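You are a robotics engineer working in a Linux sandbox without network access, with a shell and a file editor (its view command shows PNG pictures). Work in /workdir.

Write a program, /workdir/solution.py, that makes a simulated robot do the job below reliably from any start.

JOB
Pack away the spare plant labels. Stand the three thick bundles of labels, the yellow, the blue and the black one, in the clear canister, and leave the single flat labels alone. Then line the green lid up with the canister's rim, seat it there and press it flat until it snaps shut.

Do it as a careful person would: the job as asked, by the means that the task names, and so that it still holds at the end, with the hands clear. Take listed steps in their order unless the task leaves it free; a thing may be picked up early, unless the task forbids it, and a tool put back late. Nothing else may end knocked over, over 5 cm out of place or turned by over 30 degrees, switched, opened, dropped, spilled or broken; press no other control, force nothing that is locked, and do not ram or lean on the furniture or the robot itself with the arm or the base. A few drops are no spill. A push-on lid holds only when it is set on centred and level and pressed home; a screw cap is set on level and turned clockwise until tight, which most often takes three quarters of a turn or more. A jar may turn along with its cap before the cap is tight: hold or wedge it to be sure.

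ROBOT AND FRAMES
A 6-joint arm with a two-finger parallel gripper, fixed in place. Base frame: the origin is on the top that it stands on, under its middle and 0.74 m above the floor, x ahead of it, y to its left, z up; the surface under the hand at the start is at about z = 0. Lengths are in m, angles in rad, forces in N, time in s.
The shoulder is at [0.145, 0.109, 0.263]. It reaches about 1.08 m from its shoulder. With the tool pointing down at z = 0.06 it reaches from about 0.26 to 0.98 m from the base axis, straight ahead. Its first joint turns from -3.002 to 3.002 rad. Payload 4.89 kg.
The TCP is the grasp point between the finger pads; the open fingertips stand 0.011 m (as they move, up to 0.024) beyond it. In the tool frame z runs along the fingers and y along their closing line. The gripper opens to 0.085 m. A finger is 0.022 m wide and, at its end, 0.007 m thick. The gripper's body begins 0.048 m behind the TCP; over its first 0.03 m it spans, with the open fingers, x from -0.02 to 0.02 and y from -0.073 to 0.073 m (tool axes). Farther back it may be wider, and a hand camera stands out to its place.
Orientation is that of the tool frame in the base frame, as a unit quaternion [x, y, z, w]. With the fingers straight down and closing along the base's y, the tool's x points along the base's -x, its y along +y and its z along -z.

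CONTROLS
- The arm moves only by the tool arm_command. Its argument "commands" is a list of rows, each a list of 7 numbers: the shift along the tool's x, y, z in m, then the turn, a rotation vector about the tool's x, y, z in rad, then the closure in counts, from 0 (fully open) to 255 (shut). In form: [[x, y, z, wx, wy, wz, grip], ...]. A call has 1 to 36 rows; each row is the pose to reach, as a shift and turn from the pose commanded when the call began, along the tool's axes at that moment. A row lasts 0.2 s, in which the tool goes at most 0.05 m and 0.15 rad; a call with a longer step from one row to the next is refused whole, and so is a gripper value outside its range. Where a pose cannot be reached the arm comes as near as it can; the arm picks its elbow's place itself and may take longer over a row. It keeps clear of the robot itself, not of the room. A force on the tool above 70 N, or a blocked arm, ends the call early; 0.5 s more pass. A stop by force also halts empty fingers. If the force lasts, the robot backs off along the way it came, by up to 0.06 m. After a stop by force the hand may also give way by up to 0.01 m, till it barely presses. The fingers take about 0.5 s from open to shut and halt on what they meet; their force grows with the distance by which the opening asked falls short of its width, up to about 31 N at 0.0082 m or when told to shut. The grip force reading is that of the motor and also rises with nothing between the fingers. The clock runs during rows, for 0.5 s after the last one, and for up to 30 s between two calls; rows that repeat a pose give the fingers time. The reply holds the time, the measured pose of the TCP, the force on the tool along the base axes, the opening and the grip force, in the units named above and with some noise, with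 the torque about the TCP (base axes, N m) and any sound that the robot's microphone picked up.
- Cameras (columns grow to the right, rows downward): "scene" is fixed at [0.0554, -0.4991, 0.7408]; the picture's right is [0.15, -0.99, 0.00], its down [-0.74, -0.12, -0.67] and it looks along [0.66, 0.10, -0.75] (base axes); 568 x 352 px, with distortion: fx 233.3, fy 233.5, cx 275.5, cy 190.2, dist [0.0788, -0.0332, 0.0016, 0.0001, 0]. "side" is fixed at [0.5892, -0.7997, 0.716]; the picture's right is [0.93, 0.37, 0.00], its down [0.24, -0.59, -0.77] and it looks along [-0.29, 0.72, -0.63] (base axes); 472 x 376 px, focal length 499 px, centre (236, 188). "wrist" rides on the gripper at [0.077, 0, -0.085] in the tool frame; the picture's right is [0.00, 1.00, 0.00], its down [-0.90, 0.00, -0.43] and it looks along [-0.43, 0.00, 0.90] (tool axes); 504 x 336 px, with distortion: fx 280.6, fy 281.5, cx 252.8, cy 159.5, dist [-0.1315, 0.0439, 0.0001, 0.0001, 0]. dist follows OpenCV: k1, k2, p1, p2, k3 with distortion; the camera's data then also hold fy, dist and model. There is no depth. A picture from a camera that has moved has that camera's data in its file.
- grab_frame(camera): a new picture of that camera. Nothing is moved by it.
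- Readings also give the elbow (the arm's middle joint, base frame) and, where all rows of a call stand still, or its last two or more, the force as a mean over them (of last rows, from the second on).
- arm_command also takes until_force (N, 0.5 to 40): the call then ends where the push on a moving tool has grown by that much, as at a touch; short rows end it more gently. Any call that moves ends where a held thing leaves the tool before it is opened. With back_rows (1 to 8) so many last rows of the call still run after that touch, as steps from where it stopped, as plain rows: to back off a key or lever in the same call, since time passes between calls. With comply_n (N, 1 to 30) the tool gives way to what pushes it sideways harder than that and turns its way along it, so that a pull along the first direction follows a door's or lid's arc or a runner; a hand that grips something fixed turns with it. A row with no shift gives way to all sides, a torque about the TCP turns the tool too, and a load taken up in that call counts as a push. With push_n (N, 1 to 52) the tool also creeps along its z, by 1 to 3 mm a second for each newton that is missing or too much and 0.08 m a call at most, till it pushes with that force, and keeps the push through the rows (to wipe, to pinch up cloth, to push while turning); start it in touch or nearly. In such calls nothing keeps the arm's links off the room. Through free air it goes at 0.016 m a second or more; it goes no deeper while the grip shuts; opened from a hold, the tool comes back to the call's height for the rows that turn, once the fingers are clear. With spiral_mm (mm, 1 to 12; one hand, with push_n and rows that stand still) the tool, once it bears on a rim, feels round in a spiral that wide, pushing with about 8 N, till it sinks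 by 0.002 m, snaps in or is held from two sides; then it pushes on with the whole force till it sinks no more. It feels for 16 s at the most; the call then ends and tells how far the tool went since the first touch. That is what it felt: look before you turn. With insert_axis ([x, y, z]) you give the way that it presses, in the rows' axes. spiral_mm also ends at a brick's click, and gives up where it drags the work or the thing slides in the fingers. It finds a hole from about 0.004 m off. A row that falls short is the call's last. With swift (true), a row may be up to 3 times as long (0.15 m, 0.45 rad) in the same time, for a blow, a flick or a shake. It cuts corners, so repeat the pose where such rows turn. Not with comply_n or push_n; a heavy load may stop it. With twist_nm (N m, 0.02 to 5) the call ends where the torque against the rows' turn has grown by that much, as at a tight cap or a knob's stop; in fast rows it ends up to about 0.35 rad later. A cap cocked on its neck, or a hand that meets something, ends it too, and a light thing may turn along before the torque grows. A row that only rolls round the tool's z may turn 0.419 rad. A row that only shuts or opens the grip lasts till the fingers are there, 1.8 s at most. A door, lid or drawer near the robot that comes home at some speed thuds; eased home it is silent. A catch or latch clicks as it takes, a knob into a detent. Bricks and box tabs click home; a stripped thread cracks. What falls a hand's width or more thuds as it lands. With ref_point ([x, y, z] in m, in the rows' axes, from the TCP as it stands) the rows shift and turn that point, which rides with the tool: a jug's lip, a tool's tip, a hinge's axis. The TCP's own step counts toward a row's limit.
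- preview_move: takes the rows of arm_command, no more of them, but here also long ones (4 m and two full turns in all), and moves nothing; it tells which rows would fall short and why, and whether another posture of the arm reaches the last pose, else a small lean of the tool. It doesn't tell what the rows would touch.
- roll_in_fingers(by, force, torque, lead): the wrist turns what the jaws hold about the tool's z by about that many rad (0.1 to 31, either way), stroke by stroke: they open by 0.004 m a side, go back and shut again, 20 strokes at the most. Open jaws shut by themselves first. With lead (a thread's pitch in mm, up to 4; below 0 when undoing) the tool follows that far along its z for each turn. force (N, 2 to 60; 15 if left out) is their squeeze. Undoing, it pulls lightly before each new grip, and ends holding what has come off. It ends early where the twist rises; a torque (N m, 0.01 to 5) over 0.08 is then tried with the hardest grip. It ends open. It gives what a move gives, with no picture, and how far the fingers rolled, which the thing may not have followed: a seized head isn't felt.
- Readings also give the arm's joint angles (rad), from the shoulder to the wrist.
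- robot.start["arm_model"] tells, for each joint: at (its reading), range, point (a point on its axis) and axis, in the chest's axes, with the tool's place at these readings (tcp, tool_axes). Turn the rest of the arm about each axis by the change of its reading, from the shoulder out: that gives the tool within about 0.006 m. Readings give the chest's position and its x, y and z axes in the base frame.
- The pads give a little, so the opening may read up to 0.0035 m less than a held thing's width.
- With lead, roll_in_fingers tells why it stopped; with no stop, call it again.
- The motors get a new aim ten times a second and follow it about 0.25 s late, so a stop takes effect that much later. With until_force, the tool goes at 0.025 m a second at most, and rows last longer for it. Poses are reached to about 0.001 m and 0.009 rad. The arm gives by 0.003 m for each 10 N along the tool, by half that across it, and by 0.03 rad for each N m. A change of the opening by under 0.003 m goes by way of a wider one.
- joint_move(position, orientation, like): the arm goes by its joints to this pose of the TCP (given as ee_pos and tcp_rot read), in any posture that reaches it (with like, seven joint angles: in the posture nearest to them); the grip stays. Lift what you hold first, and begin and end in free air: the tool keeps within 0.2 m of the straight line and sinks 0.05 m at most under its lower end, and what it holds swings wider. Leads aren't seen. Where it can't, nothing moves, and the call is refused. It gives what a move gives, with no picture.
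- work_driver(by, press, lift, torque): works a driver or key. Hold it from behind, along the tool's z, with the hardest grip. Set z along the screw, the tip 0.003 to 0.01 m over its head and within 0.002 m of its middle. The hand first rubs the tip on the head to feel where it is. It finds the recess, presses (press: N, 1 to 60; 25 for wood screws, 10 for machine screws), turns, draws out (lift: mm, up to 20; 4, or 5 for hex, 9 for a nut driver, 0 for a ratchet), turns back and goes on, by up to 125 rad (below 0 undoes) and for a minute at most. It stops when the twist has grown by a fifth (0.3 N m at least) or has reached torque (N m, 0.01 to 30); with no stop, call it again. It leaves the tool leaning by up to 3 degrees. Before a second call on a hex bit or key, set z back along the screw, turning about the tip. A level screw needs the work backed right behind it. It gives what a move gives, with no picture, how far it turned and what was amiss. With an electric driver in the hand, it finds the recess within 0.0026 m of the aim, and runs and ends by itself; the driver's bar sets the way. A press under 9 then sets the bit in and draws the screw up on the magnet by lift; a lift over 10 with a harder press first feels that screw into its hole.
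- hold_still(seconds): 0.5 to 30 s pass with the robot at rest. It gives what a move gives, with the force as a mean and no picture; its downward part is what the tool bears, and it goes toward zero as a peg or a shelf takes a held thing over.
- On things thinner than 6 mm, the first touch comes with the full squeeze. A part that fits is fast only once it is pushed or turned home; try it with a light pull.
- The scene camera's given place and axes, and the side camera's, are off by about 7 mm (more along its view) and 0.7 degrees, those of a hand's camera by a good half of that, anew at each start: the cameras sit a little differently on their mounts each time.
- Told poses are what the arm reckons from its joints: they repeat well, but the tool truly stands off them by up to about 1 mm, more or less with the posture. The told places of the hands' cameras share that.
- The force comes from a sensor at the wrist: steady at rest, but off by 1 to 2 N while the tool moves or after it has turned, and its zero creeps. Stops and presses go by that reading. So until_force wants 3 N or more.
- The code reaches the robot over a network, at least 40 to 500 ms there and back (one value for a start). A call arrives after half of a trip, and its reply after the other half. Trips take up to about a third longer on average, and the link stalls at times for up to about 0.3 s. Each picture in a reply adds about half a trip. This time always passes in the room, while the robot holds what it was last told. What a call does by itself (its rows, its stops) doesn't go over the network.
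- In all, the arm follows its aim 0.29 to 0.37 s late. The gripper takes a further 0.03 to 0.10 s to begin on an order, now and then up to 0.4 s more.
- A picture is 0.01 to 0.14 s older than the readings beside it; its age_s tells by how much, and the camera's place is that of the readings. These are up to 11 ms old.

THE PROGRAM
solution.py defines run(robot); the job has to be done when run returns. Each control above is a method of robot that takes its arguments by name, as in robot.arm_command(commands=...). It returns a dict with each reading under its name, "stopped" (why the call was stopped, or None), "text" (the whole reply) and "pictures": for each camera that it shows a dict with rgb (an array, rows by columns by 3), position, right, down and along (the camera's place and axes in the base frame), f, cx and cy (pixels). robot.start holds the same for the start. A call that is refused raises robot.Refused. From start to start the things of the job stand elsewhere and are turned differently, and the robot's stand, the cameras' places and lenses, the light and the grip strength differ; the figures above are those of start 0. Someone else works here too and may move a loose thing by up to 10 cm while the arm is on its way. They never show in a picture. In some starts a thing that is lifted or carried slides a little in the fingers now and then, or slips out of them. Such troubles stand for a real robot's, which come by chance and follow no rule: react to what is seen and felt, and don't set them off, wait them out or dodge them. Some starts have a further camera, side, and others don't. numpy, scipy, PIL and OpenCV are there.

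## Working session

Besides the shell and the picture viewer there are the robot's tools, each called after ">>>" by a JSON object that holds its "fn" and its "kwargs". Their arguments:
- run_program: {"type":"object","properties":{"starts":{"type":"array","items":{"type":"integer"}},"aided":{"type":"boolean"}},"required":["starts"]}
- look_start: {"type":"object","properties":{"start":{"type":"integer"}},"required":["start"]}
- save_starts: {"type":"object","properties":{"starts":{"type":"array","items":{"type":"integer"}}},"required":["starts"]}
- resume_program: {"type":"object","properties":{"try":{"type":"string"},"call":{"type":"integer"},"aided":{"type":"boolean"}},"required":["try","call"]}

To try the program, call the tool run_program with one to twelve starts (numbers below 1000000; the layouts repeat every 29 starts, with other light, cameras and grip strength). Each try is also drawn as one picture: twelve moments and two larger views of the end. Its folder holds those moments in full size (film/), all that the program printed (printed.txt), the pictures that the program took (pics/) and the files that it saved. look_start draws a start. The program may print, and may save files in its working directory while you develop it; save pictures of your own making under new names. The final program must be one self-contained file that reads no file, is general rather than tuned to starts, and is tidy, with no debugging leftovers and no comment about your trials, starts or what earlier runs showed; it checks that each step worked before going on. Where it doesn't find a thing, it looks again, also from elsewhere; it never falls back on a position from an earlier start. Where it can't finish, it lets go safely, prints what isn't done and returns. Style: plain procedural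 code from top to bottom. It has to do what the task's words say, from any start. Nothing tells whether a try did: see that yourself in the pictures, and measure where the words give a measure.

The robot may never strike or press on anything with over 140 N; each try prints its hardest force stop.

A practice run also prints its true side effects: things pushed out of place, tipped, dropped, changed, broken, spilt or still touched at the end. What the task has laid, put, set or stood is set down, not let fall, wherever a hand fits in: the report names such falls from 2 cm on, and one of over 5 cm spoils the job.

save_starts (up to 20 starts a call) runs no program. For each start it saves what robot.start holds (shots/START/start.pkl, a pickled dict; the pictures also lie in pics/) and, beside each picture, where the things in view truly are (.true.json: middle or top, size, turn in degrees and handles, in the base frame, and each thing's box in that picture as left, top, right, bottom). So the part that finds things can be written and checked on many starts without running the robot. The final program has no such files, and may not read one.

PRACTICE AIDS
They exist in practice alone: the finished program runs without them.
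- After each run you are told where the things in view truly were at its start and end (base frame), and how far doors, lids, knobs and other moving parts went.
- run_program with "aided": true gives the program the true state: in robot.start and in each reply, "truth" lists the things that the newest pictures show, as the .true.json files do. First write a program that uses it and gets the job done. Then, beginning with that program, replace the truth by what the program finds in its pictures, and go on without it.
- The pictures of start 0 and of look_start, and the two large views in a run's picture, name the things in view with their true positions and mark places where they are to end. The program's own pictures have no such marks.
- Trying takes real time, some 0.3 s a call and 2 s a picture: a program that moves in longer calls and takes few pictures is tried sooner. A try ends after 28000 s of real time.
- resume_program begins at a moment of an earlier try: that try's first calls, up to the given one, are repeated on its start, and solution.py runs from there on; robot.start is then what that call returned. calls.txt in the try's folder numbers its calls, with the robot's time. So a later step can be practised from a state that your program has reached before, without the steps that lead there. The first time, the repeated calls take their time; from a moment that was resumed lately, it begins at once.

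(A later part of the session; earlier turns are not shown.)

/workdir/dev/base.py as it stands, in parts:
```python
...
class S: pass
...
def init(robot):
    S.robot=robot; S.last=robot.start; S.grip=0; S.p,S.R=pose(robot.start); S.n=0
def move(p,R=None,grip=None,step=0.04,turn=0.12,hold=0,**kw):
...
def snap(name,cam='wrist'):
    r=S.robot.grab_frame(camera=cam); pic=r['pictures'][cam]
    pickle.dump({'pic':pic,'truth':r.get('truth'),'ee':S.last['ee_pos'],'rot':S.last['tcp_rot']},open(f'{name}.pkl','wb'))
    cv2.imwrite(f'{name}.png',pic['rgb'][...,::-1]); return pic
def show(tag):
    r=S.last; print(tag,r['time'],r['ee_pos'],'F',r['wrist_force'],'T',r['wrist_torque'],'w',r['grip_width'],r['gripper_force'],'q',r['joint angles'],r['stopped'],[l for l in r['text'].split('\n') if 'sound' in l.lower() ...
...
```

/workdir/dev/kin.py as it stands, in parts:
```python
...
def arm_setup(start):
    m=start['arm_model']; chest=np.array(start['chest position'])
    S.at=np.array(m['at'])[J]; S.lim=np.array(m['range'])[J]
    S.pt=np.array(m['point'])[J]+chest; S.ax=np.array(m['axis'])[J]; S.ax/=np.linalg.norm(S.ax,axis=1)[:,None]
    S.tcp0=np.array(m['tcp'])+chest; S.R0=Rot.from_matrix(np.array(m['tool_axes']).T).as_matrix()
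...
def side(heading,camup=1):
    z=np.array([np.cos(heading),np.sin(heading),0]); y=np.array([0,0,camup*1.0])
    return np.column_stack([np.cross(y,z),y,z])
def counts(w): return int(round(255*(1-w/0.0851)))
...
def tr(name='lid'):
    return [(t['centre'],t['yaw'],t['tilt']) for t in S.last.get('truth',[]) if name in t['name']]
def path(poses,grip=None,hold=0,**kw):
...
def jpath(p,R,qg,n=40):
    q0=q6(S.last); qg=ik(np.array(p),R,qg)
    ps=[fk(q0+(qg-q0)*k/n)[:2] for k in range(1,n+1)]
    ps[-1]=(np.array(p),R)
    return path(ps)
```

View /workdir/out/g.png

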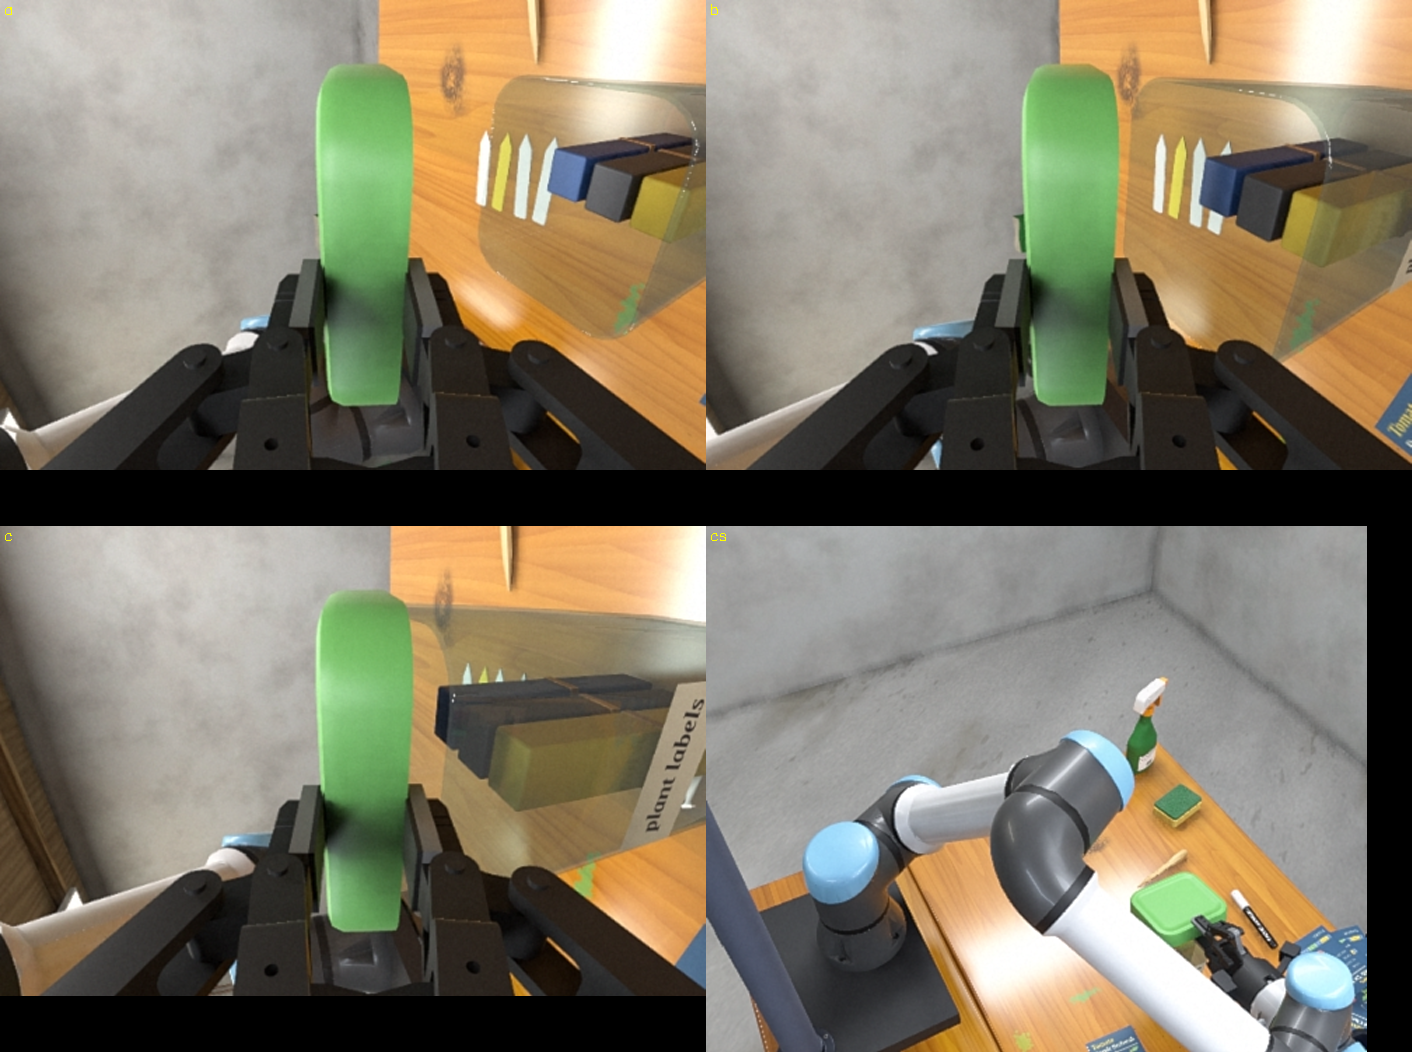

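```bash
cd /workdir; cat > dev/hook.py <<'E'
d=0.012
def hookpose(c,h,th,ro,gap,sgap,e,lat=0):
    # B: meeting point of the inner bottom edges of far skirt and left skirt
    u=np.array([np.cos(h),np.sin(h),0]); v=np.array([-u[1],u[0],0]); up=np.array([0,0,1.])
    M=np.column_stack([u,v,up])@Rot.from_euler('YX',[th,-ro],degrees=True).as_matrix()
    a,l,w=M.T
    B=np.array([c[0],c[1],0.184-e])+u*(0.056+gap)+v*(0.062+sgap+lat)
    p=B-a*(0.0575+0.0605-d+0.0222)+w*0.0135-l*0.0635
    return p,np.column_stack([np.cross(-w,a),-w,a])
def seq(keys,step=0.003):
    out=[]
    for k0,k1 in zip(keys,keys[1:]):
        n=int(np.ceil(np.linalg.norm(hookpose(*k1)[0]-hookpose(*k0)[0])/step))+1
        for i in range(1,n+1):
            out.append(hookpose(*[np.array(a)+(np.array(b)-np.array(a))*i/n for a,b in zip(k0,k1)]))
    return out
def hookkeys(c,H,lat):
    return [(c,H,*k,lat) for k in [(13,8,0.008,0.007,-0.015),(13,8,0.008,0.007,0.012),(13,8,0.008,-0.002,0.012),(13,0,0.008,-0.002,0.011),(13,0,0.008,0.0015,0.012),(13,0,-0.001,0.0015,0.013)]]
E
cat > dev/e11.py <<'E'
def run(robot):
    init(robot); arm_setup(robot.start); S.grip=255
    c=[0.529,-0.262]; h=np.radians(89)
    for lat,yaw in [(0,0),(0.002,0),(-0.002,0),(0.003,0),(-0.004,0),(0,2),(0,-2),(0,4)]:
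        H=h+np.radians(yaw)
        keys=hookkeys(c,H,lat)
        move(*hookpose(*keys[0])); t0=tr()
        path(seq(keys[:3])); t1=tr(),tr('label can'); path(seq(keys[2:4])); t2=tr(),tr('label can'); path(seq(keys[3:]))
        print(lat,yaw,*[str(x).replace('(','').replace(')','').replace('[','').replace(']','').replace(',','')+' |' for x in (t0,t1,t2,(tr(),tr('label can')))])
        path(seq(keys[:3:-1]+[(*keys[4][:6],-0.02,lat)],0.008))
        cc=tr('label can')[0]; c=cc[0][:2]; h=np.radians(cc[1]+90)
E
cat dev/base.py dev/kin.py dev/hook.py dev/e11.py > solution.py
```

```text
(no output)
```

>>> {"fn": "resume_program", "kwargs": {"try": "runs/013_start1", "call": 56, "aided": true}}

```text
start 1: the program ran to its end; ended at 200 s after 40 calls; force stops 0; side effects: canister/cap is still touched; picture: runs/014_start1/film.png
truly, at the start (base frame, m): bundle of plant labels middle [0.452, 0.051, 0.069], turned 21.0 degrees; label canister middle [0.529, -0.262, 0.092], turned -1.0 degrees; bundle of plant labels middle [0.301, -0.177, 0.069], turned 88.0 degrees; bundle of plant labels middle [0.385, -0.126, 0.069], turned -156.0 degrees; plant mister trigger middle [0.829, 0.235, 0.18], turned to -0.0 degrees (shut 0.0, open 20.0); plant mister middle [0.8, 0.225, 0.112], turned -160.0 degrees; canister lid middle [0.45, 0.19, 0.014], turned 180.0 degrees
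truly, at the end (base frame, m): bundle of plant labels middle [0.533, -0.287, 0.073], turned 87.0 degrees; label canister middle [0.534, -0.256, 0.092], turned -2.0 degrees; bundle of plant labels middle [0.534, -0.257, 0.073], turned 87.0 degrees; bundle of plant labels middle [0.537, -0.228, 0.073], turned -92.0 degrees; canister lid middle [0.533, -0.243, 0.233], turned 3.0 degrees; seed packet middle [0.371, -0.388, 0.001], turned -4.0 degrees; garden marker middle [0.745, -0.257, 0.009], turned 176.0 degrees; plant label middle [0.47, -0.115, 0.001], turned 178.0 degrees; soil block middle [0.518, -0.556, 0.026], turned 176.0 degrees; soil block middle [0.578, -0.56, 0.026], turned 175.0 degrees; marker cap middle [0.749, -0.203, 0.01], turned 176.0 degrees; plant label middle [0.466, -0.082, 0.001], turned -175.0 degrees; soil block middle [0.631, -0.564, 0.026], turned 177.0 degrees; plant label middle [0.462, -0.049, 0.001], turned 178.0 degrees; soil block middle [0.574, -0.608, 0.026], turned 177.0 degrees; seed packet middle [0.817, -0.394, 0.02], turned -175.0 degrees
truly, parts that move: plant mister trigger turns from 0 (shut) to 20 (open) degrees: -0 at the start, -0 to -0 on the way, -0 at the end
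0 0 0.521 -0.247 0.234 1.0 14 | 0.53 -0.247 0.207 1.0 14 0.53 -0.262 0.093 -1.0 1 | 0.533 -0.249 0.199 -1.0 12 0.53 -0.262 0.092 -1.0 0 | 0.529 -0.258 0.198 -1.0 12 0.53 -0.261 0.092 -1.0 0 |
0.002 0 0.52 -0.245 0.234 1.0 14 | 0.529 -0.246 0.207 1.0 14 0.53 -0.261 0.092 -1.0 0 | 0.532 -0.248 0.2 -1.0 12 0.53 -0.261 0.092 -2.0 0 | 0.529 -0.257 0.197 -1.0 12 0.53 -0.261 0.092 -1.0 0 |
-0.002 0 0.523 -0.245 0.235 1.0 14 | 0.532 -0.245 0.207 1.0 14 0.531 -0.26 0.093 -1.0 1 | 0.535 -0.247 0.2 -1.0 12 0.532 -0.26 0.093 -1.0 1 | 0.531 -0.255 0.198 -1.0 12 0.53 -0.26 0.092 -2.0 0 |
0.003 0 0.52 -0.245 0.234 0.0 14 | 0.529 -0.245 0.207 0.0 14 0.53 -0.26 0.092 -2.0 0 | 0.531 -0.247 0.2 -2.0 12 0.53 -0.26 0.092 -2.0 0 | 0.528 -0.256 0.198 -2.0 12 0.529 -0.26 0.092 -2.0 0 |
-0.004 0 0.526 -0.244 0.234 1.0 15 | 0.534 -0.244 0.207 1.0 15 0.532 -0.259 0.094 -1.0 2 | 0.536 -0.246 0.199 -1.0 12 0.532 -0.258 0.094 -1.0 2 | 0.533 -0.255 0.197 -1.0 12 0.532 -0.26 0.092 -1.0 0 |
0 2 0.524 -0.244 0.234 3.0 15 | 0.533 -0.244 0.207 3.0 15 0.533 -0.259 0.092 -1.0 0 | 0.535 -0.246 0.199 1.0 12 0.533 -0.259 0.092 -2.0 0 | 0.532 -0.255 0.197 1.0 12 0.532 -0.259 0.092 -1.0 0 |
0 -2 0.525 -0.243 0.234 -1.0 15 | 0.534 -0.244 0.207 -1.0 15 0.534 -0.258 0.092 -2.0 0 | 0.536 -0.246 0.199 -3.0 13 0.534 -0.257 0.092 -3.0 0 | 0.533 -0.254 0.197 -3.0 13 0.534 -0.257 0.092 -3.0 0 |
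0 4 0.525 -0.243 0.233 4.0 15 | 0.533 -0.242 0.207 4.0 15 0.534 -0.257 0.092 -2.0 0 | 0.536 -0.243 0.203 3.0 10 0.535 -0.256 0.092 -3.0 0 | 0.533 -0.251 0.202 3.0 9 0.534 -0.257 0.092 -2.0 0 |
```

```bash
cd /workdir; cat > dev/e12.py <<'E'
def run(robot):
    init(robot); arm_setup(robot.start); S.grip=255
    c=[0.529,-0.262]; h=np.radians(89)
    H=h+np.radians(YAW); u=np.array([np.cos(H),np.sin(H),0]); up=np.array([0,0,1.])
    keys=hookkeys(np.array(c)+u[:2]*FWD,H,LAT)
    move(*hookpose(*keys[0])); path(seq(keys)); print(tr(),tr('label can'))
    w=-S.R[:,1]
    move(S.p+w*0.003,grip=counts(0.035),hold=2); print(tr(),tr('label can'),S.last['wrist_force']); snap('r0')
    for i,(b,z) in enumerate([(0.004,0.003),(0.004,0.001),(0.003,0),(0.001,0.008),(0.001,0.008),(0.002,0.008),(0.03,0)]):
        move(S.p-u*b-up*z,step=0.002 if b<0.01 else 0.02); print(b,z,tr(),tr('label can'),S.last['wrist_force'])
    snap('r1')
E
(cat dev/base.py dev/kin.py dev/hook.py; echo "YAW,FWD,LAT=1,0.0015,0"; cat dev/e12.py) > solution.py
```

```text
(no output)
```

>>> {"fn": "resume_program", "kwargs": {"try": "runs/013_start1", "call": 56, "aided": true}}

```text
start 1: the program ran to its end; ended at 129 s after 12 calls; force stops 0; side effects: canister is still touched; canister/cap is still touched; picture: runs/015_start1/film.png
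truly, at the start (base frame, m): bundle of plant labels middle [0.452, 0.051, 0.069], turned 21.0 degrees; label canister middle [0.529, -0.262, 0.092], turned -1.0 degrees; bundle of plant labels middle [0.301, -0.177, 0.069], turned 88.0 degrees; bundle of plant labels middle [0.385, -0.126, 0.069], turned -156.0 degrees; plant mister trigger middle [0.829, 0.235, 0.18], turned to -0.0 degrees (shut 0.0, open 20.0); plant mister middle [0.8, 0.225, 0.112], turned -160.0 degrees; canister lid middle [0.45, 0.19, 0.014], turned 180.0 degrees
truly, at the end (base frame, m): bundle of plant labels middle [0.528, -0.314, 0.074], turned 88.0 degrees; label canister middle [0.529, -0.283, 0.1], turned -2.0 degrees; bundle of plant labels middle [0.528, -0.288, 0.08], turned 88.0 degrees; bundle of plant labels middle [0.531, -0.262, 0.086], turned -92.0 degrees; canister lid middle [0.53, -0.301, 0.195], turned -2.0 degrees; soil block middle [0.518, -0.556, 0.026], turned 176.0 degrees; seed packet middle [0.371, -0.388, 0.001], turned -4.0 degrees; soil block middle [0.578, -0.56, 0.026], turned 175.0 degrees; soil block middle [0.514, -0.604, 0.026], turned 176.0 degrees; soil block middle [0.574, -0.608, 0.026], turned 177.0 degrees; garden marker middle [0.745, -0.257, 0.009], turned 176.0 degrees; plant label middle [0.47, -0.115, 0.001], turned 178.0 degrees; seed tray middle [0.463, -0.64, 0.032], turned 176.0 degrees; soil block middle [0.569, -0.656, 0.026], turned 175.0 degrees; marker cap middle [0.749, -0.203, 0.01], turned 176.0 degrees; seed packet middle [0.817, -0.394, 0.02], turned -175.0 degrees
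truly, parts that move: plant mister trigger turns from 0 (shut) to 20 (open) degrees: -0 at the start, -0 to -0 on the way, -0 at the end
[([0.53, -0.257, 0.198], 0.0, 12)] [([0.53, -0.262, 0.092], -1.0, 0)]
[([0.53, -0.254, 0.192], -1.0, 17)] [([0.53, -0.261, 0.092], -1.0, 0)] [3.8, 0.7, -4.2]
0.004 0.003 [([0.53, -0.257, 0.193], -1.0, 16)] [([0.53, -0.263, 0.093], -1.0, 1)] [3.4, 1.2, -3.2]
0.004 0.001 [([0.53, -0.26, 0.194], -1.0, 15)] [([0.53, -0.264, 0.093], -1.0, 2)] [3.4, 0.3, -3.1]
0.003 0 [([0.531, -0.261, 0.191], -2.0, 13)] [([0.53, -0.263, 0.092], -2.0, 0)] [3.9, 1.5, -4.3]
0.001 0.008 [([0.531, -0.264, 0.191], -2.0, 12)] [([0.53, -0.265, 0.093], -2.0, 1)] [5.1, 0.3, -2.5]
off [0.0005 0.0008 0.004 ]
0.001 0.008 [([0.531, -0.266, 0.19], -2.0, 10)] [([0.53, -0.265, 0.093], -2.0, 1)] [4.5, 0.3, 8.0]
off [ 0.0003 -0.0003  0.0094]
0.002 0.008 [([0.53, -0.271, 0.191], -2.0, 8)] [([0.53, -0.268, 0.094], -2.0, 3)] [4.1, -0.4, 26.9]
off [-0.0003 -0.0005  0.0074]
0.03 0 [([0.53, -0.301, 0.195], -2.0, 0)] [([0.529, -0.283, 0.1], -2.0, 12)] [3.1, -2.7, 19.4]
```

```bash
cd /workdir; cat > dev/e13.py <<'E'
def brief(*xs): return ' | '.join(str(x).replace('(','').replace(')','').replace('[','').replace(']','').replace(',','') for x in xs)
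def run(robot):
    global d
    init(robot); arm_setup(robot.start)
    R=side(-np.pi/2,-1); face=0.3105
    for d in (0.0015,0.0025,0.0035):
        face-=0.003
        move([0.45,0.36,0.011],R,grip=255)
        move([0.45,face+0.024,0.011],R,step=0.004,hold=1); t=tr()
        move([0.45,face+0.034,0.0135],R); move(S.p,grip=counts(0.036),hold=1)
        move([0.45,face-d+0.0222,0.0135],R,step=0.005); move(S.p,grip=255,hold=3); print(d,face,t,S.last['grip_width'],tr())
        if d<0.003: move(S.p,grip=counts(0.036),hold=2); move([0.45,0.36,0.0135],R)
    move(S.p+[0,0,0.31],R,step=0.02); snap('a')
    c=[0.529,-0.262]; h=np.radians(89)
    p,R=hookpose(c,h,13,8,0.008,0.007,-0.08)
    jpath(p,R,[-1.066,1.083,0.943,0.455,1.066,1.571]); show('over')
    for lat,fwd,yaw in [(0,0,0),(0.002,0,0),(-0.003,0,0),(0,0.002,0),(0,-0.003,0),(0,0,1.5),(0,0,-1.5)]:
        H=h+np.radians(yaw); cc=np.array(c)+fwd*np.array([np.cos(H),np.sin(H)])
        keys=[(cc,H,*k,lat) for k in [(11,7,0.008,0.007,-0.015),(11,7,0.008,0.007,0.011),(11,7,0.008,-0.002,0.011),(11,0,0.008,-0.002,0.010),(11,0,0.008,0.0015,0.010),(11,0,-0.002,0.0015,0.010),(1,0,-0.002,0.0015,0.010),(0,0,0.0005,0.0015,0.015)]]
        move(*hookpose(*keys[0])); t0=tr()
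        path(seq(keys[:6])); t1=tr(),tr('label can'); f0=S.last['wrist_force'][2]; path(seq(keys[5:]))
        print(lat,fwd,yaw,brief(t0,t1,(tr(),tr('label can'))),round(S.last['wrist_force'][2]-f0,1),S.last['grip_width'])
        path(seq([keys[-1],(cc,H,0,0,0.0005,0.0015,-0.02,lat)],0.005))
        cc=tr('label can')[0]; c=cc[0][:2]; h=np.radians(cc[1]+90)
E
cat dev/base.py dev/kin.py dev/hook.py dev/e13.py > solution.py
```

```text
(no output)
```

>>> {"fn": "resume_program", "kwargs": {"try": "runs/007_start1", "call": 49, "aided": true}}

```text
start 1: the program ran to its end; ended at 231 s after 54 calls; force stops 0; side effects: none; picture: runs/016_start1/film.png
truly, at the start (base frame, m): bundle of plant labels middle [0.452, 0.051, 0.069], turned 21.0 degrees; label canister middle [0.529, -0.262, 0.092], turned -1.0 degrees; bundle of plant labels middle [0.301, -0.177, 0.069], turned 88.0 degrees; bundle of plant labels middle [0.385, -0.126, 0.069], turned -156.0 degrees; plant mister trigger middle [0.829, 0.235, 0.18], turned to -0.0 degrees (shut 0.0, open 20.0); plant mister middle [0.8, 0.225, 0.112], turned -160.0 degrees; canister lid middle [0.45, 0.19, 0.014], turned 180.0 degrees
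truly, at the end (base frame, m): bundle of plant labels middle [0.529, -0.291, 0.073], turned 88.0 degrees; label canister middle [0.53, -0.261, 0.092], turned -1.0 degrees; bundle of plant labels middle [0.529, -0.262, 0.073], turned 88.0 degrees; bundle of plant labels middle [0.531, -0.233, 0.073], turned -91.0 degrees; canister lid middle [0.53, -0.236, 0.178], turned -2.0 degrees; seed packet middle [0.371, -0.388, 0.001], turned -4.0 degrees; soil block middle [0.518, -0.556, 0.026], turned 176.0 degrees; soil block middle [0.578, -0.56, 0.026], turned 175.0 degrees; garden marker middle [0.745, -0.257, 0.009], turned 176.0 degrees; soil block middle [0.631, -0.564, 0.026], turned 177.0 degrees; plant label middle [0.47, -0.115, 0.001], turned 178.0 degrees; soil block middle [0.514, -0.604, 0.026], turned 176.0 degrees; soil block middle [0.574, -0.608, 0.026], turned 177.0 degrees; marker cap middle [0.749, -0.203, 0.01], turned 176.0 degrees; plant label middle [0.466, -0.082, 0.001], turned -175.0 degrees; soil block middle [0.628, -0.612, 0.026], turned 176.0 degrees
truly, parts that move: plant mister trigger turns from 0 (shut) to 20 (open) degrees: -0 at the start, -0 to -0 on the way, -0 at the end
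STOP stopped in row 3: the held thing left the tool; th
0.0015 0.3075 [([0.45, 0.248, 0.014], 180.0, 0)] 0.0 [([0.45, 0.239, 0.014], 180.0, 0)]
0.0025 0.3045 [([0.45, 0.239, 0.014], 180.0, 0)] 0.0 [([0.45, 0.239, 0.014], 180.0, 0)]
0.0035 0.3015 [([0.45, 0.239, 0.014], 180.0, 0)] 0.0192 [([0.45, 0.238, 0.015], 180.0, 2)]
over 137.8 [0.519, -0.327, 0.3162] F [3.5, 0.6, -5.7] T [0.67, 0.22, 0.64] w 0.0192 20.9 q [-1.077, 0.799, 0.0, 1.009, 0.496, 1.073, 1.559] None []
STOP stopped in row 21: the held thing left the tool; t
0 0 0 0.522 -0.246 0.232 0.0 14 | 0.53 -0.237 0.178 -2.0 0 0.53 -0.262 0.092 -1.0 0 | 0.53 -0.237 0.178 -2.0 0 0.53 -0.262 0.092 -1.0 0 -0.1 0.0
0.002 0 0 0.53 -0.237 0.178 -2.0 0 | 0.53 -0.237 0.178 -2.0 0 0.53 -0.262 0.092 -1.0 0 | 0.53 -0.237 0.178 -2.0 0 0.53 -0.262 0.092 -1.0 0 -0.7 0.0
-0.003 0 0 0.53 -0.237 0.178 -2.0 0 | 0.53 -0.237 0.178 -2.0 0 0.53 -0.262 0.092 -1.0 0 | 0.53 -0.237 0.178 -2.0 0 0.53 -0.262 0.092 -1.0 0 0.6 0.0
0 0.002 0 0.53 -0.237 0.178 -2.0 0 | 0.53 -0.237 0.178 -2.0 0 0.53 -0.262 0.092 -1.0 0 | 0.53 -0.237 0.178 -2.0 0 0.53 -0.261 0.092 -1.0 0 3.3 0.0
0 -0.003 0 0.53 -0.236 0.178 -2.0 0 | 0.53 -0.236 0.178 -2.0 0 0.53 -0.261 0.092 -1.0 0 | 0.53 -0.236 0.178 -2.0 0 0.53 -0.261 0.092 -1.0 0 0.1 0.0
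0 0 1.5 0.53 -0.236 0.178 -2.0 0 | 0.53 -0.236 0.178 -2.0 0 0.53 -0.261 0.092 -1.0 0 | 0.53 -0.236 0.178 -2.0 0 0.53 -0.261 0.092 -1.0 0 2.9 0.0
0 0 -1.5 0.53 -0.236 0.178 -2.0 0 | 0.53 -0.236 0.178 -2.0 0 0.53 -0.261 0.092 -1.0 0 | 0.53 -0.236 0.178 -2.0 0 0.53 -0.261 0.092 -1.0 0 -0.1 0.0
```

```bash
cd /workdir; ls; ls dev runs; cat dev/base.py dev/kin.py dev/hook.py dev/e13.py
```

```text
dev
out
pics
runs
shots
solution.py
start0
dev:
base.py
e1.py
e10.py
e11.py
e12.py
e13.py
e2.py
e3.py
e4.py
e5.py
e6.py
e7.py
e8.py
e9.py
grid.py
hook.py
kin.py
list.py
mont.py
mont2.py
t.py

runs:
003_start1
004_start1
005_start1
006_start1
007_start1
008_start1
009_start1
010_start1
011_start1
012_start1
013_start1
014_start1
015_start1
016_start1
import numpy as np, cv2, pickle, time
from scipy.spatial.transform import Rotation as Rot

class S: pass
def pose(r): return np.array(r['ee_pos'],float), Rot.from_quat(r['tcp_rot']).as_matrix()
def frame(z, x):
    z=np.array(z,float); z/=np.linalg.norm(z); x=np.array(x,float); x=x-z*(x@z); x/=np.linalg.norm(x)
    return np.column_stack([x,np.cross(z,x),z])
def down(yaw): return frame([0,0,-1],[-np.cos(yaw),-np.sin(yaw),0])
def init(robot):
    S.robot=robot; S.last=robot.start; S.grip=0; S.p,S.R=pose(robot.start); S.n=0
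def move(p,R=None,grip=None,step=0.04,turn=0.12,hold=0,**kw):
    R=S.R if R is None else R; p=np.array(p,float)
    if grip is not None: S.grip=grip
    while True:
        d=S.R.T@(p-S.p); w=Rot.from_matrix(S.R.T@R).as_rotvec()
        n=max(1,int(np.ceil(max(np.linalg.norm(d)/step,np.linalg.norm(w)/turn)-1e-9)))
        m=min(n,36-hold)
        rows=[[*(d*k/n),*(w*k/n),S.grip] for k in range(1,m+1)]
        if m==n: rows+=[rows[-1]]*hold
        r=S.robot.arm_command(commands=[[float(v) for v in row] for row in rows],**kw); S.last=r
        if r['stopped']:
            print('STOP',r['stopped'][:50]); S.p,S.R=pose(r); return r
        S.p=S.p+S.R@(d*m/n); S.R=S.R@Rot.from_rotvec(w*m/n).as_matrix()
        q,Q=pose(r)
        if np.linalg.norm(q-S.p)>0.003: print('off',np.round(q-S.p,4))
        if m==n: return r
def jmove(p,R,like=None):
    kw={} if like is None else {'like':[float(v) for v in like]}
    r=S.robot.joint_move(position=[float(v) for v in p],orientation=[float(v) for v in Rot.from_matrix(R).as_quat()],**kw)
    S.last=r; S.p,S.R=np.array(p,float),R
    return r
CAM=np.array([0.077,0,-0.085]); 
def look_pose(target,dist,elev,azim):
    # camera looks along a at target; azim = horizontal heading of view
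    a=np.array([np.cos(elev)*np.cos(azim),np.cos(elev)*np.sin(azim),-np.sin(elev)])
    right=np.array([-np.sin(azim),np.cos(azim),0])
    dn=np.cross(a,right)
    C=np.column_stack([right,dn,a]); T=np.column_stack([[0,1,0],[-0.903,0,-0.4296],[-0.4296,0,0.903]])
    R=Rot.from_matrix(C@T.T).as_matrix()
    return np.array(target)-a*dist-R@CAM,R
def snap(name,cam='wrist'):
    r=S.robot.grab_frame(camera=cam); pic=r['pictures'][cam]
    pickle.dump({'pic':pic,'truth':r.get('truth'),'ee':S.last['ee_pos'],'rot':S.last['tcp_rot']},open(f'{name}.pkl','wb'))
    cv2.imwrite(f'{name}.png',pic['rgb'][...,::-1]); return pic
def show(tag):
    r=S.last; print(tag,r['time'],r['ee_pos'],'F',r['wrist_force'],'T',r['wrist_torque'],'w',r['grip_width'],r['gripper_force'],'q',r['joint angles'],r['stopped'],[l for l in r['text'].split('\n') if 'sound' in l.lower() or 'click' in l.lower()])
def proj(pic,P):
    v=(P-pic['position'])@np.column_stack([pic['right'],pic['down'],pic['along']])
    x,y=v[...,0]/v[...,2],v[...,1]/v[...,2]
    k1,k2,p1,p2,k3=pic.get('dist',np.zeros(5)); r2=x*x+y*y; g=1+k1*r2+k2*r2*r2+k3*r2**3
    return np.stack([pic['f']*(x*g+2*p1*x*y+p2*(r2+2*x*x))+pic['cx'],pic.get('fy',pic['f'])*(y*g+p1*(r2+2*y*y)+2*p2*x*y)+pic['cy']],-1)

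J=[0,1,3,4,5,6]
def arm_setup(start):
    m=start['arm_model']; chest=np.array(start['chest position'])
    S.at=np.array(m['at'])[J]; S.lim=np.array(m['range'])[J]
    S.pt=np.array(m['point'])[J]+chest; S.ax=np.array(m['axis'])[J]; S.ax/=np.linalg.norm(S.ax,axis=1)[:,None]
    S.tcp0=np.array(m['tcp'])+chest; S.R0=Rot.from_matrix(np.array(m['tool_axes']).T).as_matrix()
def rodr(a,t):
    K=np.array([[0,-a[2],a[1]],[a[2],0,-a[0]],[-a[1],a[0],0]])
    return np.eye(3)+np.sin(t)*K+(1-np.cos(t))*K@K
def fk(q):
    R=np.eye(3); t=np.zeros(3); pts=[]; axs=[]
    for i in range(6):
        pts.append(R@S.pt[i]+t); axs.append(R@S.ax[i])
        Q=rodr(S.ax[i],q[i]-S.at[i]); t=t+R@(S.pt[i]-Q@S.pt[i]); R=R@Q
    return R@S.tcp0+t,R@S.R0,np.array(pts),np.array(axs)
def ik(p,R,q):
    q=np.array(q,float)
    for it in range(60):
        a,A,pts,axs=fk(q)
        e=np.r_[p-a,0.3*Rot.from_matrix(R@A.T).as_rotvec()]
        if np.linalg.norm(e)<1e-4: break
        Jm=np.vstack([np.cross(axs,a-pts).T,0.3*axs.T])
        d=np.linalg.solve(Jm.T@Jm+1e-5*np.eye(6),Jm.T@e)
        q+=d/max(1,np.abs(d).max()/0.5)
    else: return None
    mid=S.lim.mean(1); q=(q-mid+np.pi)%(2*np.pi)-np.pi+mid
    return q if (q>S.lim[:,0]).all() and (q<S.lim[:,1]).all() else None
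def q7(q): return [q[0],q[1],0,q[2],q[3],q[4],q[5]]
def q6(r): return np.array(r['joint angles'])[J]
def allik(p,R):
    out=[]; rng=np.random.default_rng(0)
    for k in range(40):
        q=ik(p,R,[np.arctan2(p[1],p[0]),0.3,1.5,rng.uniform(-1,4.7),rng.uniform(-3,3),rng.uniform(-3,3)])
        if q is not None and all(np.abs(q-o).max()>0.05 for o in out): out.append(q)
    return out
def side(heading,camup=1):
    z=np.array([np.cos(heading),np.sin(heading),0]); y=np.array([0,0,camup*1.0])
    return np.column_stack([np.cross(y,z),y,z])
def counts(w): return int(round(255*(1-w/0.0851)))
def wrap(a,per=2*np.pi): return (a+per/2)%per-per/2
def tr(name='lid'):
    return [(t['centre'],t['yaw'],t['tilt']) for t in S.last.get('truth',[]) if name in t['name']]
def path(poses,grip=None,hold=0,**kw):
    if grip is not None: S.grip=grip
    while poses:
        part,poses=poses[:36],poses[36:]
        rows=[[*(S.R.T@(p-S.p)),*Rot.from_matrix(S.R.T@R).as_rotvec(),S.grip] for p,R in part]
        r=S.robot.arm_command(commands=[[float(v) for v in row] for row in rows],**kw); S.last=r
        if r['stopped']: print('STOP',r['stopped'][:50]); S.p,S.R=pose(r); return r
        S.p,S.R=part[-1]
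    return r
def jpath(p,R,qg,n=40):
    q0=q6(S.last); qg=ik(np.array(p),R,qg)
    ps=[fk(q0+(qg-q0)*k/n)[:2] for k in range(1,n+1)]
    ps[-1]=(np.array(p),R)
    return path(ps)
d=0.012
def hookpose(c,h,th,ro,gap,sgap,e,lat=0):
    # B: meeting point of the inner bottom edges of far skirt and left skirt
    u=np.array([np.cos(h),np.sin(h),0]); v=np.array([-u[1],u[0],0]); up=np.array([0,0,1.])
    M=np.column_stack([u,v,up])@Rot.from_euler('YX',[th,-ro],degrees=True).as_matrix()
    a,l,w=M.T
    B=np.array([c[0],c[1],0.184-e])+u*(0.056+gap)+v*(0.062+sgap+lat)
    p=B-a*(0.0575+0.0605-d+0.0222)+w*0.0135-l*0.0635
    return p,np.column_stack([np.cross(-w,a),-w,a])
def seq(keys,step=0.003):
    out=[]
    for k0,k1 in zip(keys,keys[1:]):
        n=int(np.ceil(np.linalg.norm(hookpose(*k1)[0]-hookpose(*k0)[0])/step))+1
        for i in range(1,n+1):
            out.append(hookpose(*[np.array(a)+(np.array(b)-np.array(a))*i/n for a,b in zip(k0,k1)]))
    return out
def hookkeys(c,H,lat):
    return [(c,H,*k,lat) for k in [(13,8,0.008,0.007,-0.015),(13,8,0.008,0.007,0.012),(13,8,0.008,-0.002,0.012),(13,0,0.008,-0.002,0.011),(13,0,0.008,0.0015,0.012),(13,0,-0.001,0.0015,0.013)]]
def brief(*xs): return ' | '.join(str(x).replace('(','').replace(')','').replace('[','').replace(']','').replace(',','') for x in xs)
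def run(robot):
    global d
    init(robot); arm_setup(robot.start)
    R=side(-np.pi/2,-1); face=0.3105
    for d in (0.0015,0.0025,0.0035):
        face-=0.003
        move([0.45,0.36,0.011],R,grip=255)
        move([0.45,face+0.024,0.011],R,step=0.004,hold=1); t=tr()
        move([0.45,face+0.034,0.0135],R); move(S.p,grip=counts(0.036),hold=1)
        move([0.45,face-d+0.0222,0.0135],R,step=0.005); move(S.p,grip=255,hold=3); print(d,face,t,S.last['grip_width'],tr())
        if d<0.003: move(S.p,grip=counts(0.036),hold=2); move([0.45,0.36,0.0135],R)
    move(S.p+[0,0,0.31],R,step=0.02); snap('a')
    c=[0.529,-0.262]; h=np.radians(89)
    p,R=hookpose(c,h,13,8,0.008,0.007,-0.08)
    jpath(p,R,[-1.066,1.083,0.943,0.455,1.066,1.571]); show('over')
    for lat,fwd,yaw in [(0,0,0),(0.002,0,0),(-0.003,0,0),(0,0.002,0),(0,-0.003,0),(0,0,1.5),(0,0,-1.5)]:
        H=h+np.radians(yaw); cc=np.array(c)+fwd*np.array([np.cos(H),np.sin(H)])
        keys=[(cc,H,*k,lat) for k in [(11,7,0.008,0.007,-0.015),(11,7,0.008,0.007,0.011),(11,7,0.008,-0.002,0.011),(11,0,0.008,-0.002,0.010),(11,0,0.008,0.0015,0.010),(11,0,-0.002,0.0015,0.010),(1,0,-0.002,0.0015,0.010),(0,0,0.0005,0.0015,0.015)]]
        move(*hookpose(*keys[0])); t0=tr()
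        path(seq(keys[:6])); t1=tr(),tr('label can'); f0=S.last['wrist_force'][2]; path(seq(keys[5:]))
        print(lat,fwd,yaw,brief(t0,t1,(tr(),tr('label can'))),round(S.last['wrist_force'][2]-f0,1),S.last['grip_width'])
        path(seq([keys[-1],(cc,H,0,0,0.0005,0.0015,-0.02,lat)],0.005))
        cc=tr('label can')[0]; c=cc[0][:2]; h=np.radians(cc[1]+90)
```

```bash
cd /workdir; ls runs/016_start1 runs/016_start1/film; cat runs/016_start1/printed.txt; tail -30 runs/016_start1/calls.txt | cut -c1-160; cat dev/e5.py
```

```text
runs/016_start1:
a.pkl
a.png
calls.txt
film
film.png
pics
printed.txt
solution.py

runs/016_start1/film:
00_86s.png
01_92s.png
02_104s.png
03_110s.png
04_117s.png
05_136s.png
06_144s.png
07_171s.png
08_184s.png
09_198s.png
10_224s.png
11_231s.png
STOP stopped in row 3: the held thing left the tool; th
0.0015 0.3075 [([0.45, 0.248, 0.014], 180.0, 0)] 0.0 [([0.45, 0.239, 0.014], 180.0, 0)]
0.0025 0.3045 [([0.45, 0.239, 0.014], 180.0, 0)] 0.0 [([0.45, 0.239, 0.014], 180.0, 0)]
0.0035 0.3015 [([0.45, 0.239, 0.014], 180.0, 0)] 0.0192 [([0.45, 0.238, 0.015], 180.0, 2)]
over 137.8 [0.519, -0.327, 0.3162] F [3.5, 0.6, -5.7] T [0.67, 0.22, 0.64] w 0.0192 20.9 q [-1.077, 0.799, 0.0, 1.009, 0.496, 1.073, 1.559] None []
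STOP stopped in row 21: the held thing left the tool; t
0 0 0 0.522 -0.246 0.232 0.0 14 | 0.53 -0.237 0.178 -2.0 0 0.53 -0.262 0.092 -1.0 0 | 0.53 -0.237 0.178 -2.0 0 0.53 -0.262 0.092 -1.0 0 -0.1 0.0
0.002 0 0 0.53 -0.237 0.178 -2.0 0 | 0.53 -0.237 0.178 -2.0 0 0.53 -0.262 0.092 -1.0 0 | 0.53 -0.237 0.178 -2.0 0 0.53 -0.262 0.092 -1.0 0 -0.7 0.0
-0.003 0 0 0.53 -0.237 0.178 -2.0 0 | 0.53 -0.237 0.178 -2.0 0 0.53 -0.262 0.092 -1.0 0 | 0.53 -0.237 0.178 -2.0 0 0.53 -0.262 0.092 -1.0 0 0.6 0.0
0 0.002 0 0.53 -0.237 0.178 -2.0 0 | 0.53 -0.237 0.178 -2.0 0 0.53 -0.262 0.092 -1.0 0 | 0.53 -0.237 0.178 -2.0 0 0.53 -0.261 0.092 -1.0 0 3.3 0.0
0 -0.003 0 0.53 -0.236 0.178 -2.0 0 | 0.53 -0.236 0.178 -2.0 0 0.53 -0.261 0.092 -1.0 0 | 0.53 -0.236 0.178 -2.0 0 0.53 -0.261 0.092 -1.0 0 0.1 0.0
0 0 1.5 0.53 -0.236 0.178 -2.0 0 | 0.53 -0.236 0.178 -2.0 0 0.53 -0.261 0.092 -1.0 0 | 0.53 -0.236 0.178 -2.0 0 0.53 -0.261 0.092 -1.0 0 2.9 0.0
0 0 -1.5 0.53 -0.236 0.178 -2.0 0 | 0.53 -0.236 0.178 -2.0 0 0.53 -0.261 0.092 -1.0 0 | 0.53 -0.236 0.178 -2.0 0 0.53 -0.261 0.092 -1.0 0 -0.1 0.0
74 136.2 s arm_command
75 137.8 s arm_command
76 139.0 s arm_command
77 143.8 s arm_command
78 147.2 s arm_command
79 149.9 s arm_command
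80 151.1 s arm_command
81 157.3 s arm_command
82 160.8 s arm_command
83 163.6 s arm_command
84 164.8 s arm_command
85 171.1 s arm_command
86 174.5 s arm_command
87 177.1 s arm_command
88 178.4 s arm_command
89 184.4 s arm_command
90 187.9 s arm_command
91 190.5 s arm_command
92 191.7 s arm_command
93 197.8 s arm_command
94 201.2 s arm_command
95 203.8 s arm_command
96 205.1 s arm_command
97 211.1 s arm_command
98 214.5 s arm_command
99 217.2 s arm_command
100 218.4 s arm_command
101 224.4 s arm_command
102 227.9 s arm_command
103 230.5 s arm_command
def counts(w): return int(round(255*(1-w/0.0851)))
def wrap(a,per=2*np.pi): return (a+per/2)%per-per/2
def yaw_now(): return np.arctan2(-S.R[1,0],-S.R[0,0])
def goto(p,yaw,**kw):
    y0=yaw_now(); 
    return move(p,down(yaw),**kw)
def run(robot):
    init(robot); arm_setup(robot.start)
    T=robot.start['truth']
    can=[t for t in T if t['name']=='label canister'][0]; c=np.array(can['centre'][:2]); cy=np.radians(can['yaw'])
    bs=[t for t in T if 'bundle' in t['name']]
    py=wrap(cy+np.pi/2,np.pi); u=np.array([np.cos(py),np.sin(py)])
    for b,off in zip(bs,(-0.030,-0.001,0.028)):
        y=wrap(np.radians(b['yaw']),np.pi); xy=b['centre'][:2]
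        move([*xy,0.36],down(y),grip=counts(0.06))
        move([*xy,0.138-0.012+0.0225]); move(S.p,grip=255,hold=3); show('grasp')
        move([*xy,0.37]); snap(f'held{off}')
        t=c+u*off
        move([*t,0.37],down(py)); snap(f'over{off}')
        move([*t,0.17],step=0.02); show('in')
        move([*t,0.14],step=0.003,until_force=3); show('down')
        move(S.p,grip=counts(0.038),hold=2); show('open'); snap(f'open{off}')
        move([*t,0.36],step=0.02); snap(f'after{off}')
        print([t for t in S.last['truth'] if 'bundle' in t['name'] or 'canis' in t['name']])
    R=down(-np.pi/2)
    move([0.45,0.112,0.3],R,grip=90)
    move([0.45,0.112,0.03],R)
    move([0.45,0.178,0.03],R,step=0.008); show('pushed')
    move([0.45,0.17,0.03],R); move([0.45,0.17,0.2],R,grip=0)
    p,R=look_pose([0.45,0.25,0.02],0.22,1.5,-np.pi/2); move(p,R); snap('top')
    move([0.45,0.36,0.2],R)
    R=side(-np.pi/2,-1)
    q=ik(np.array([0.45,0.36,0.15]),R,[0.733,1.201,1.251,0.882,2.408,1.57])
    jmove([0.45,0.36,0.15],R,q7(q)); show('j')
    move([0.45,0.36,0.014],R); show('low'); snap('low'); snap('lows','side')
    print([t for t in S.last['truth'] if 'lid' in t['name']])
```

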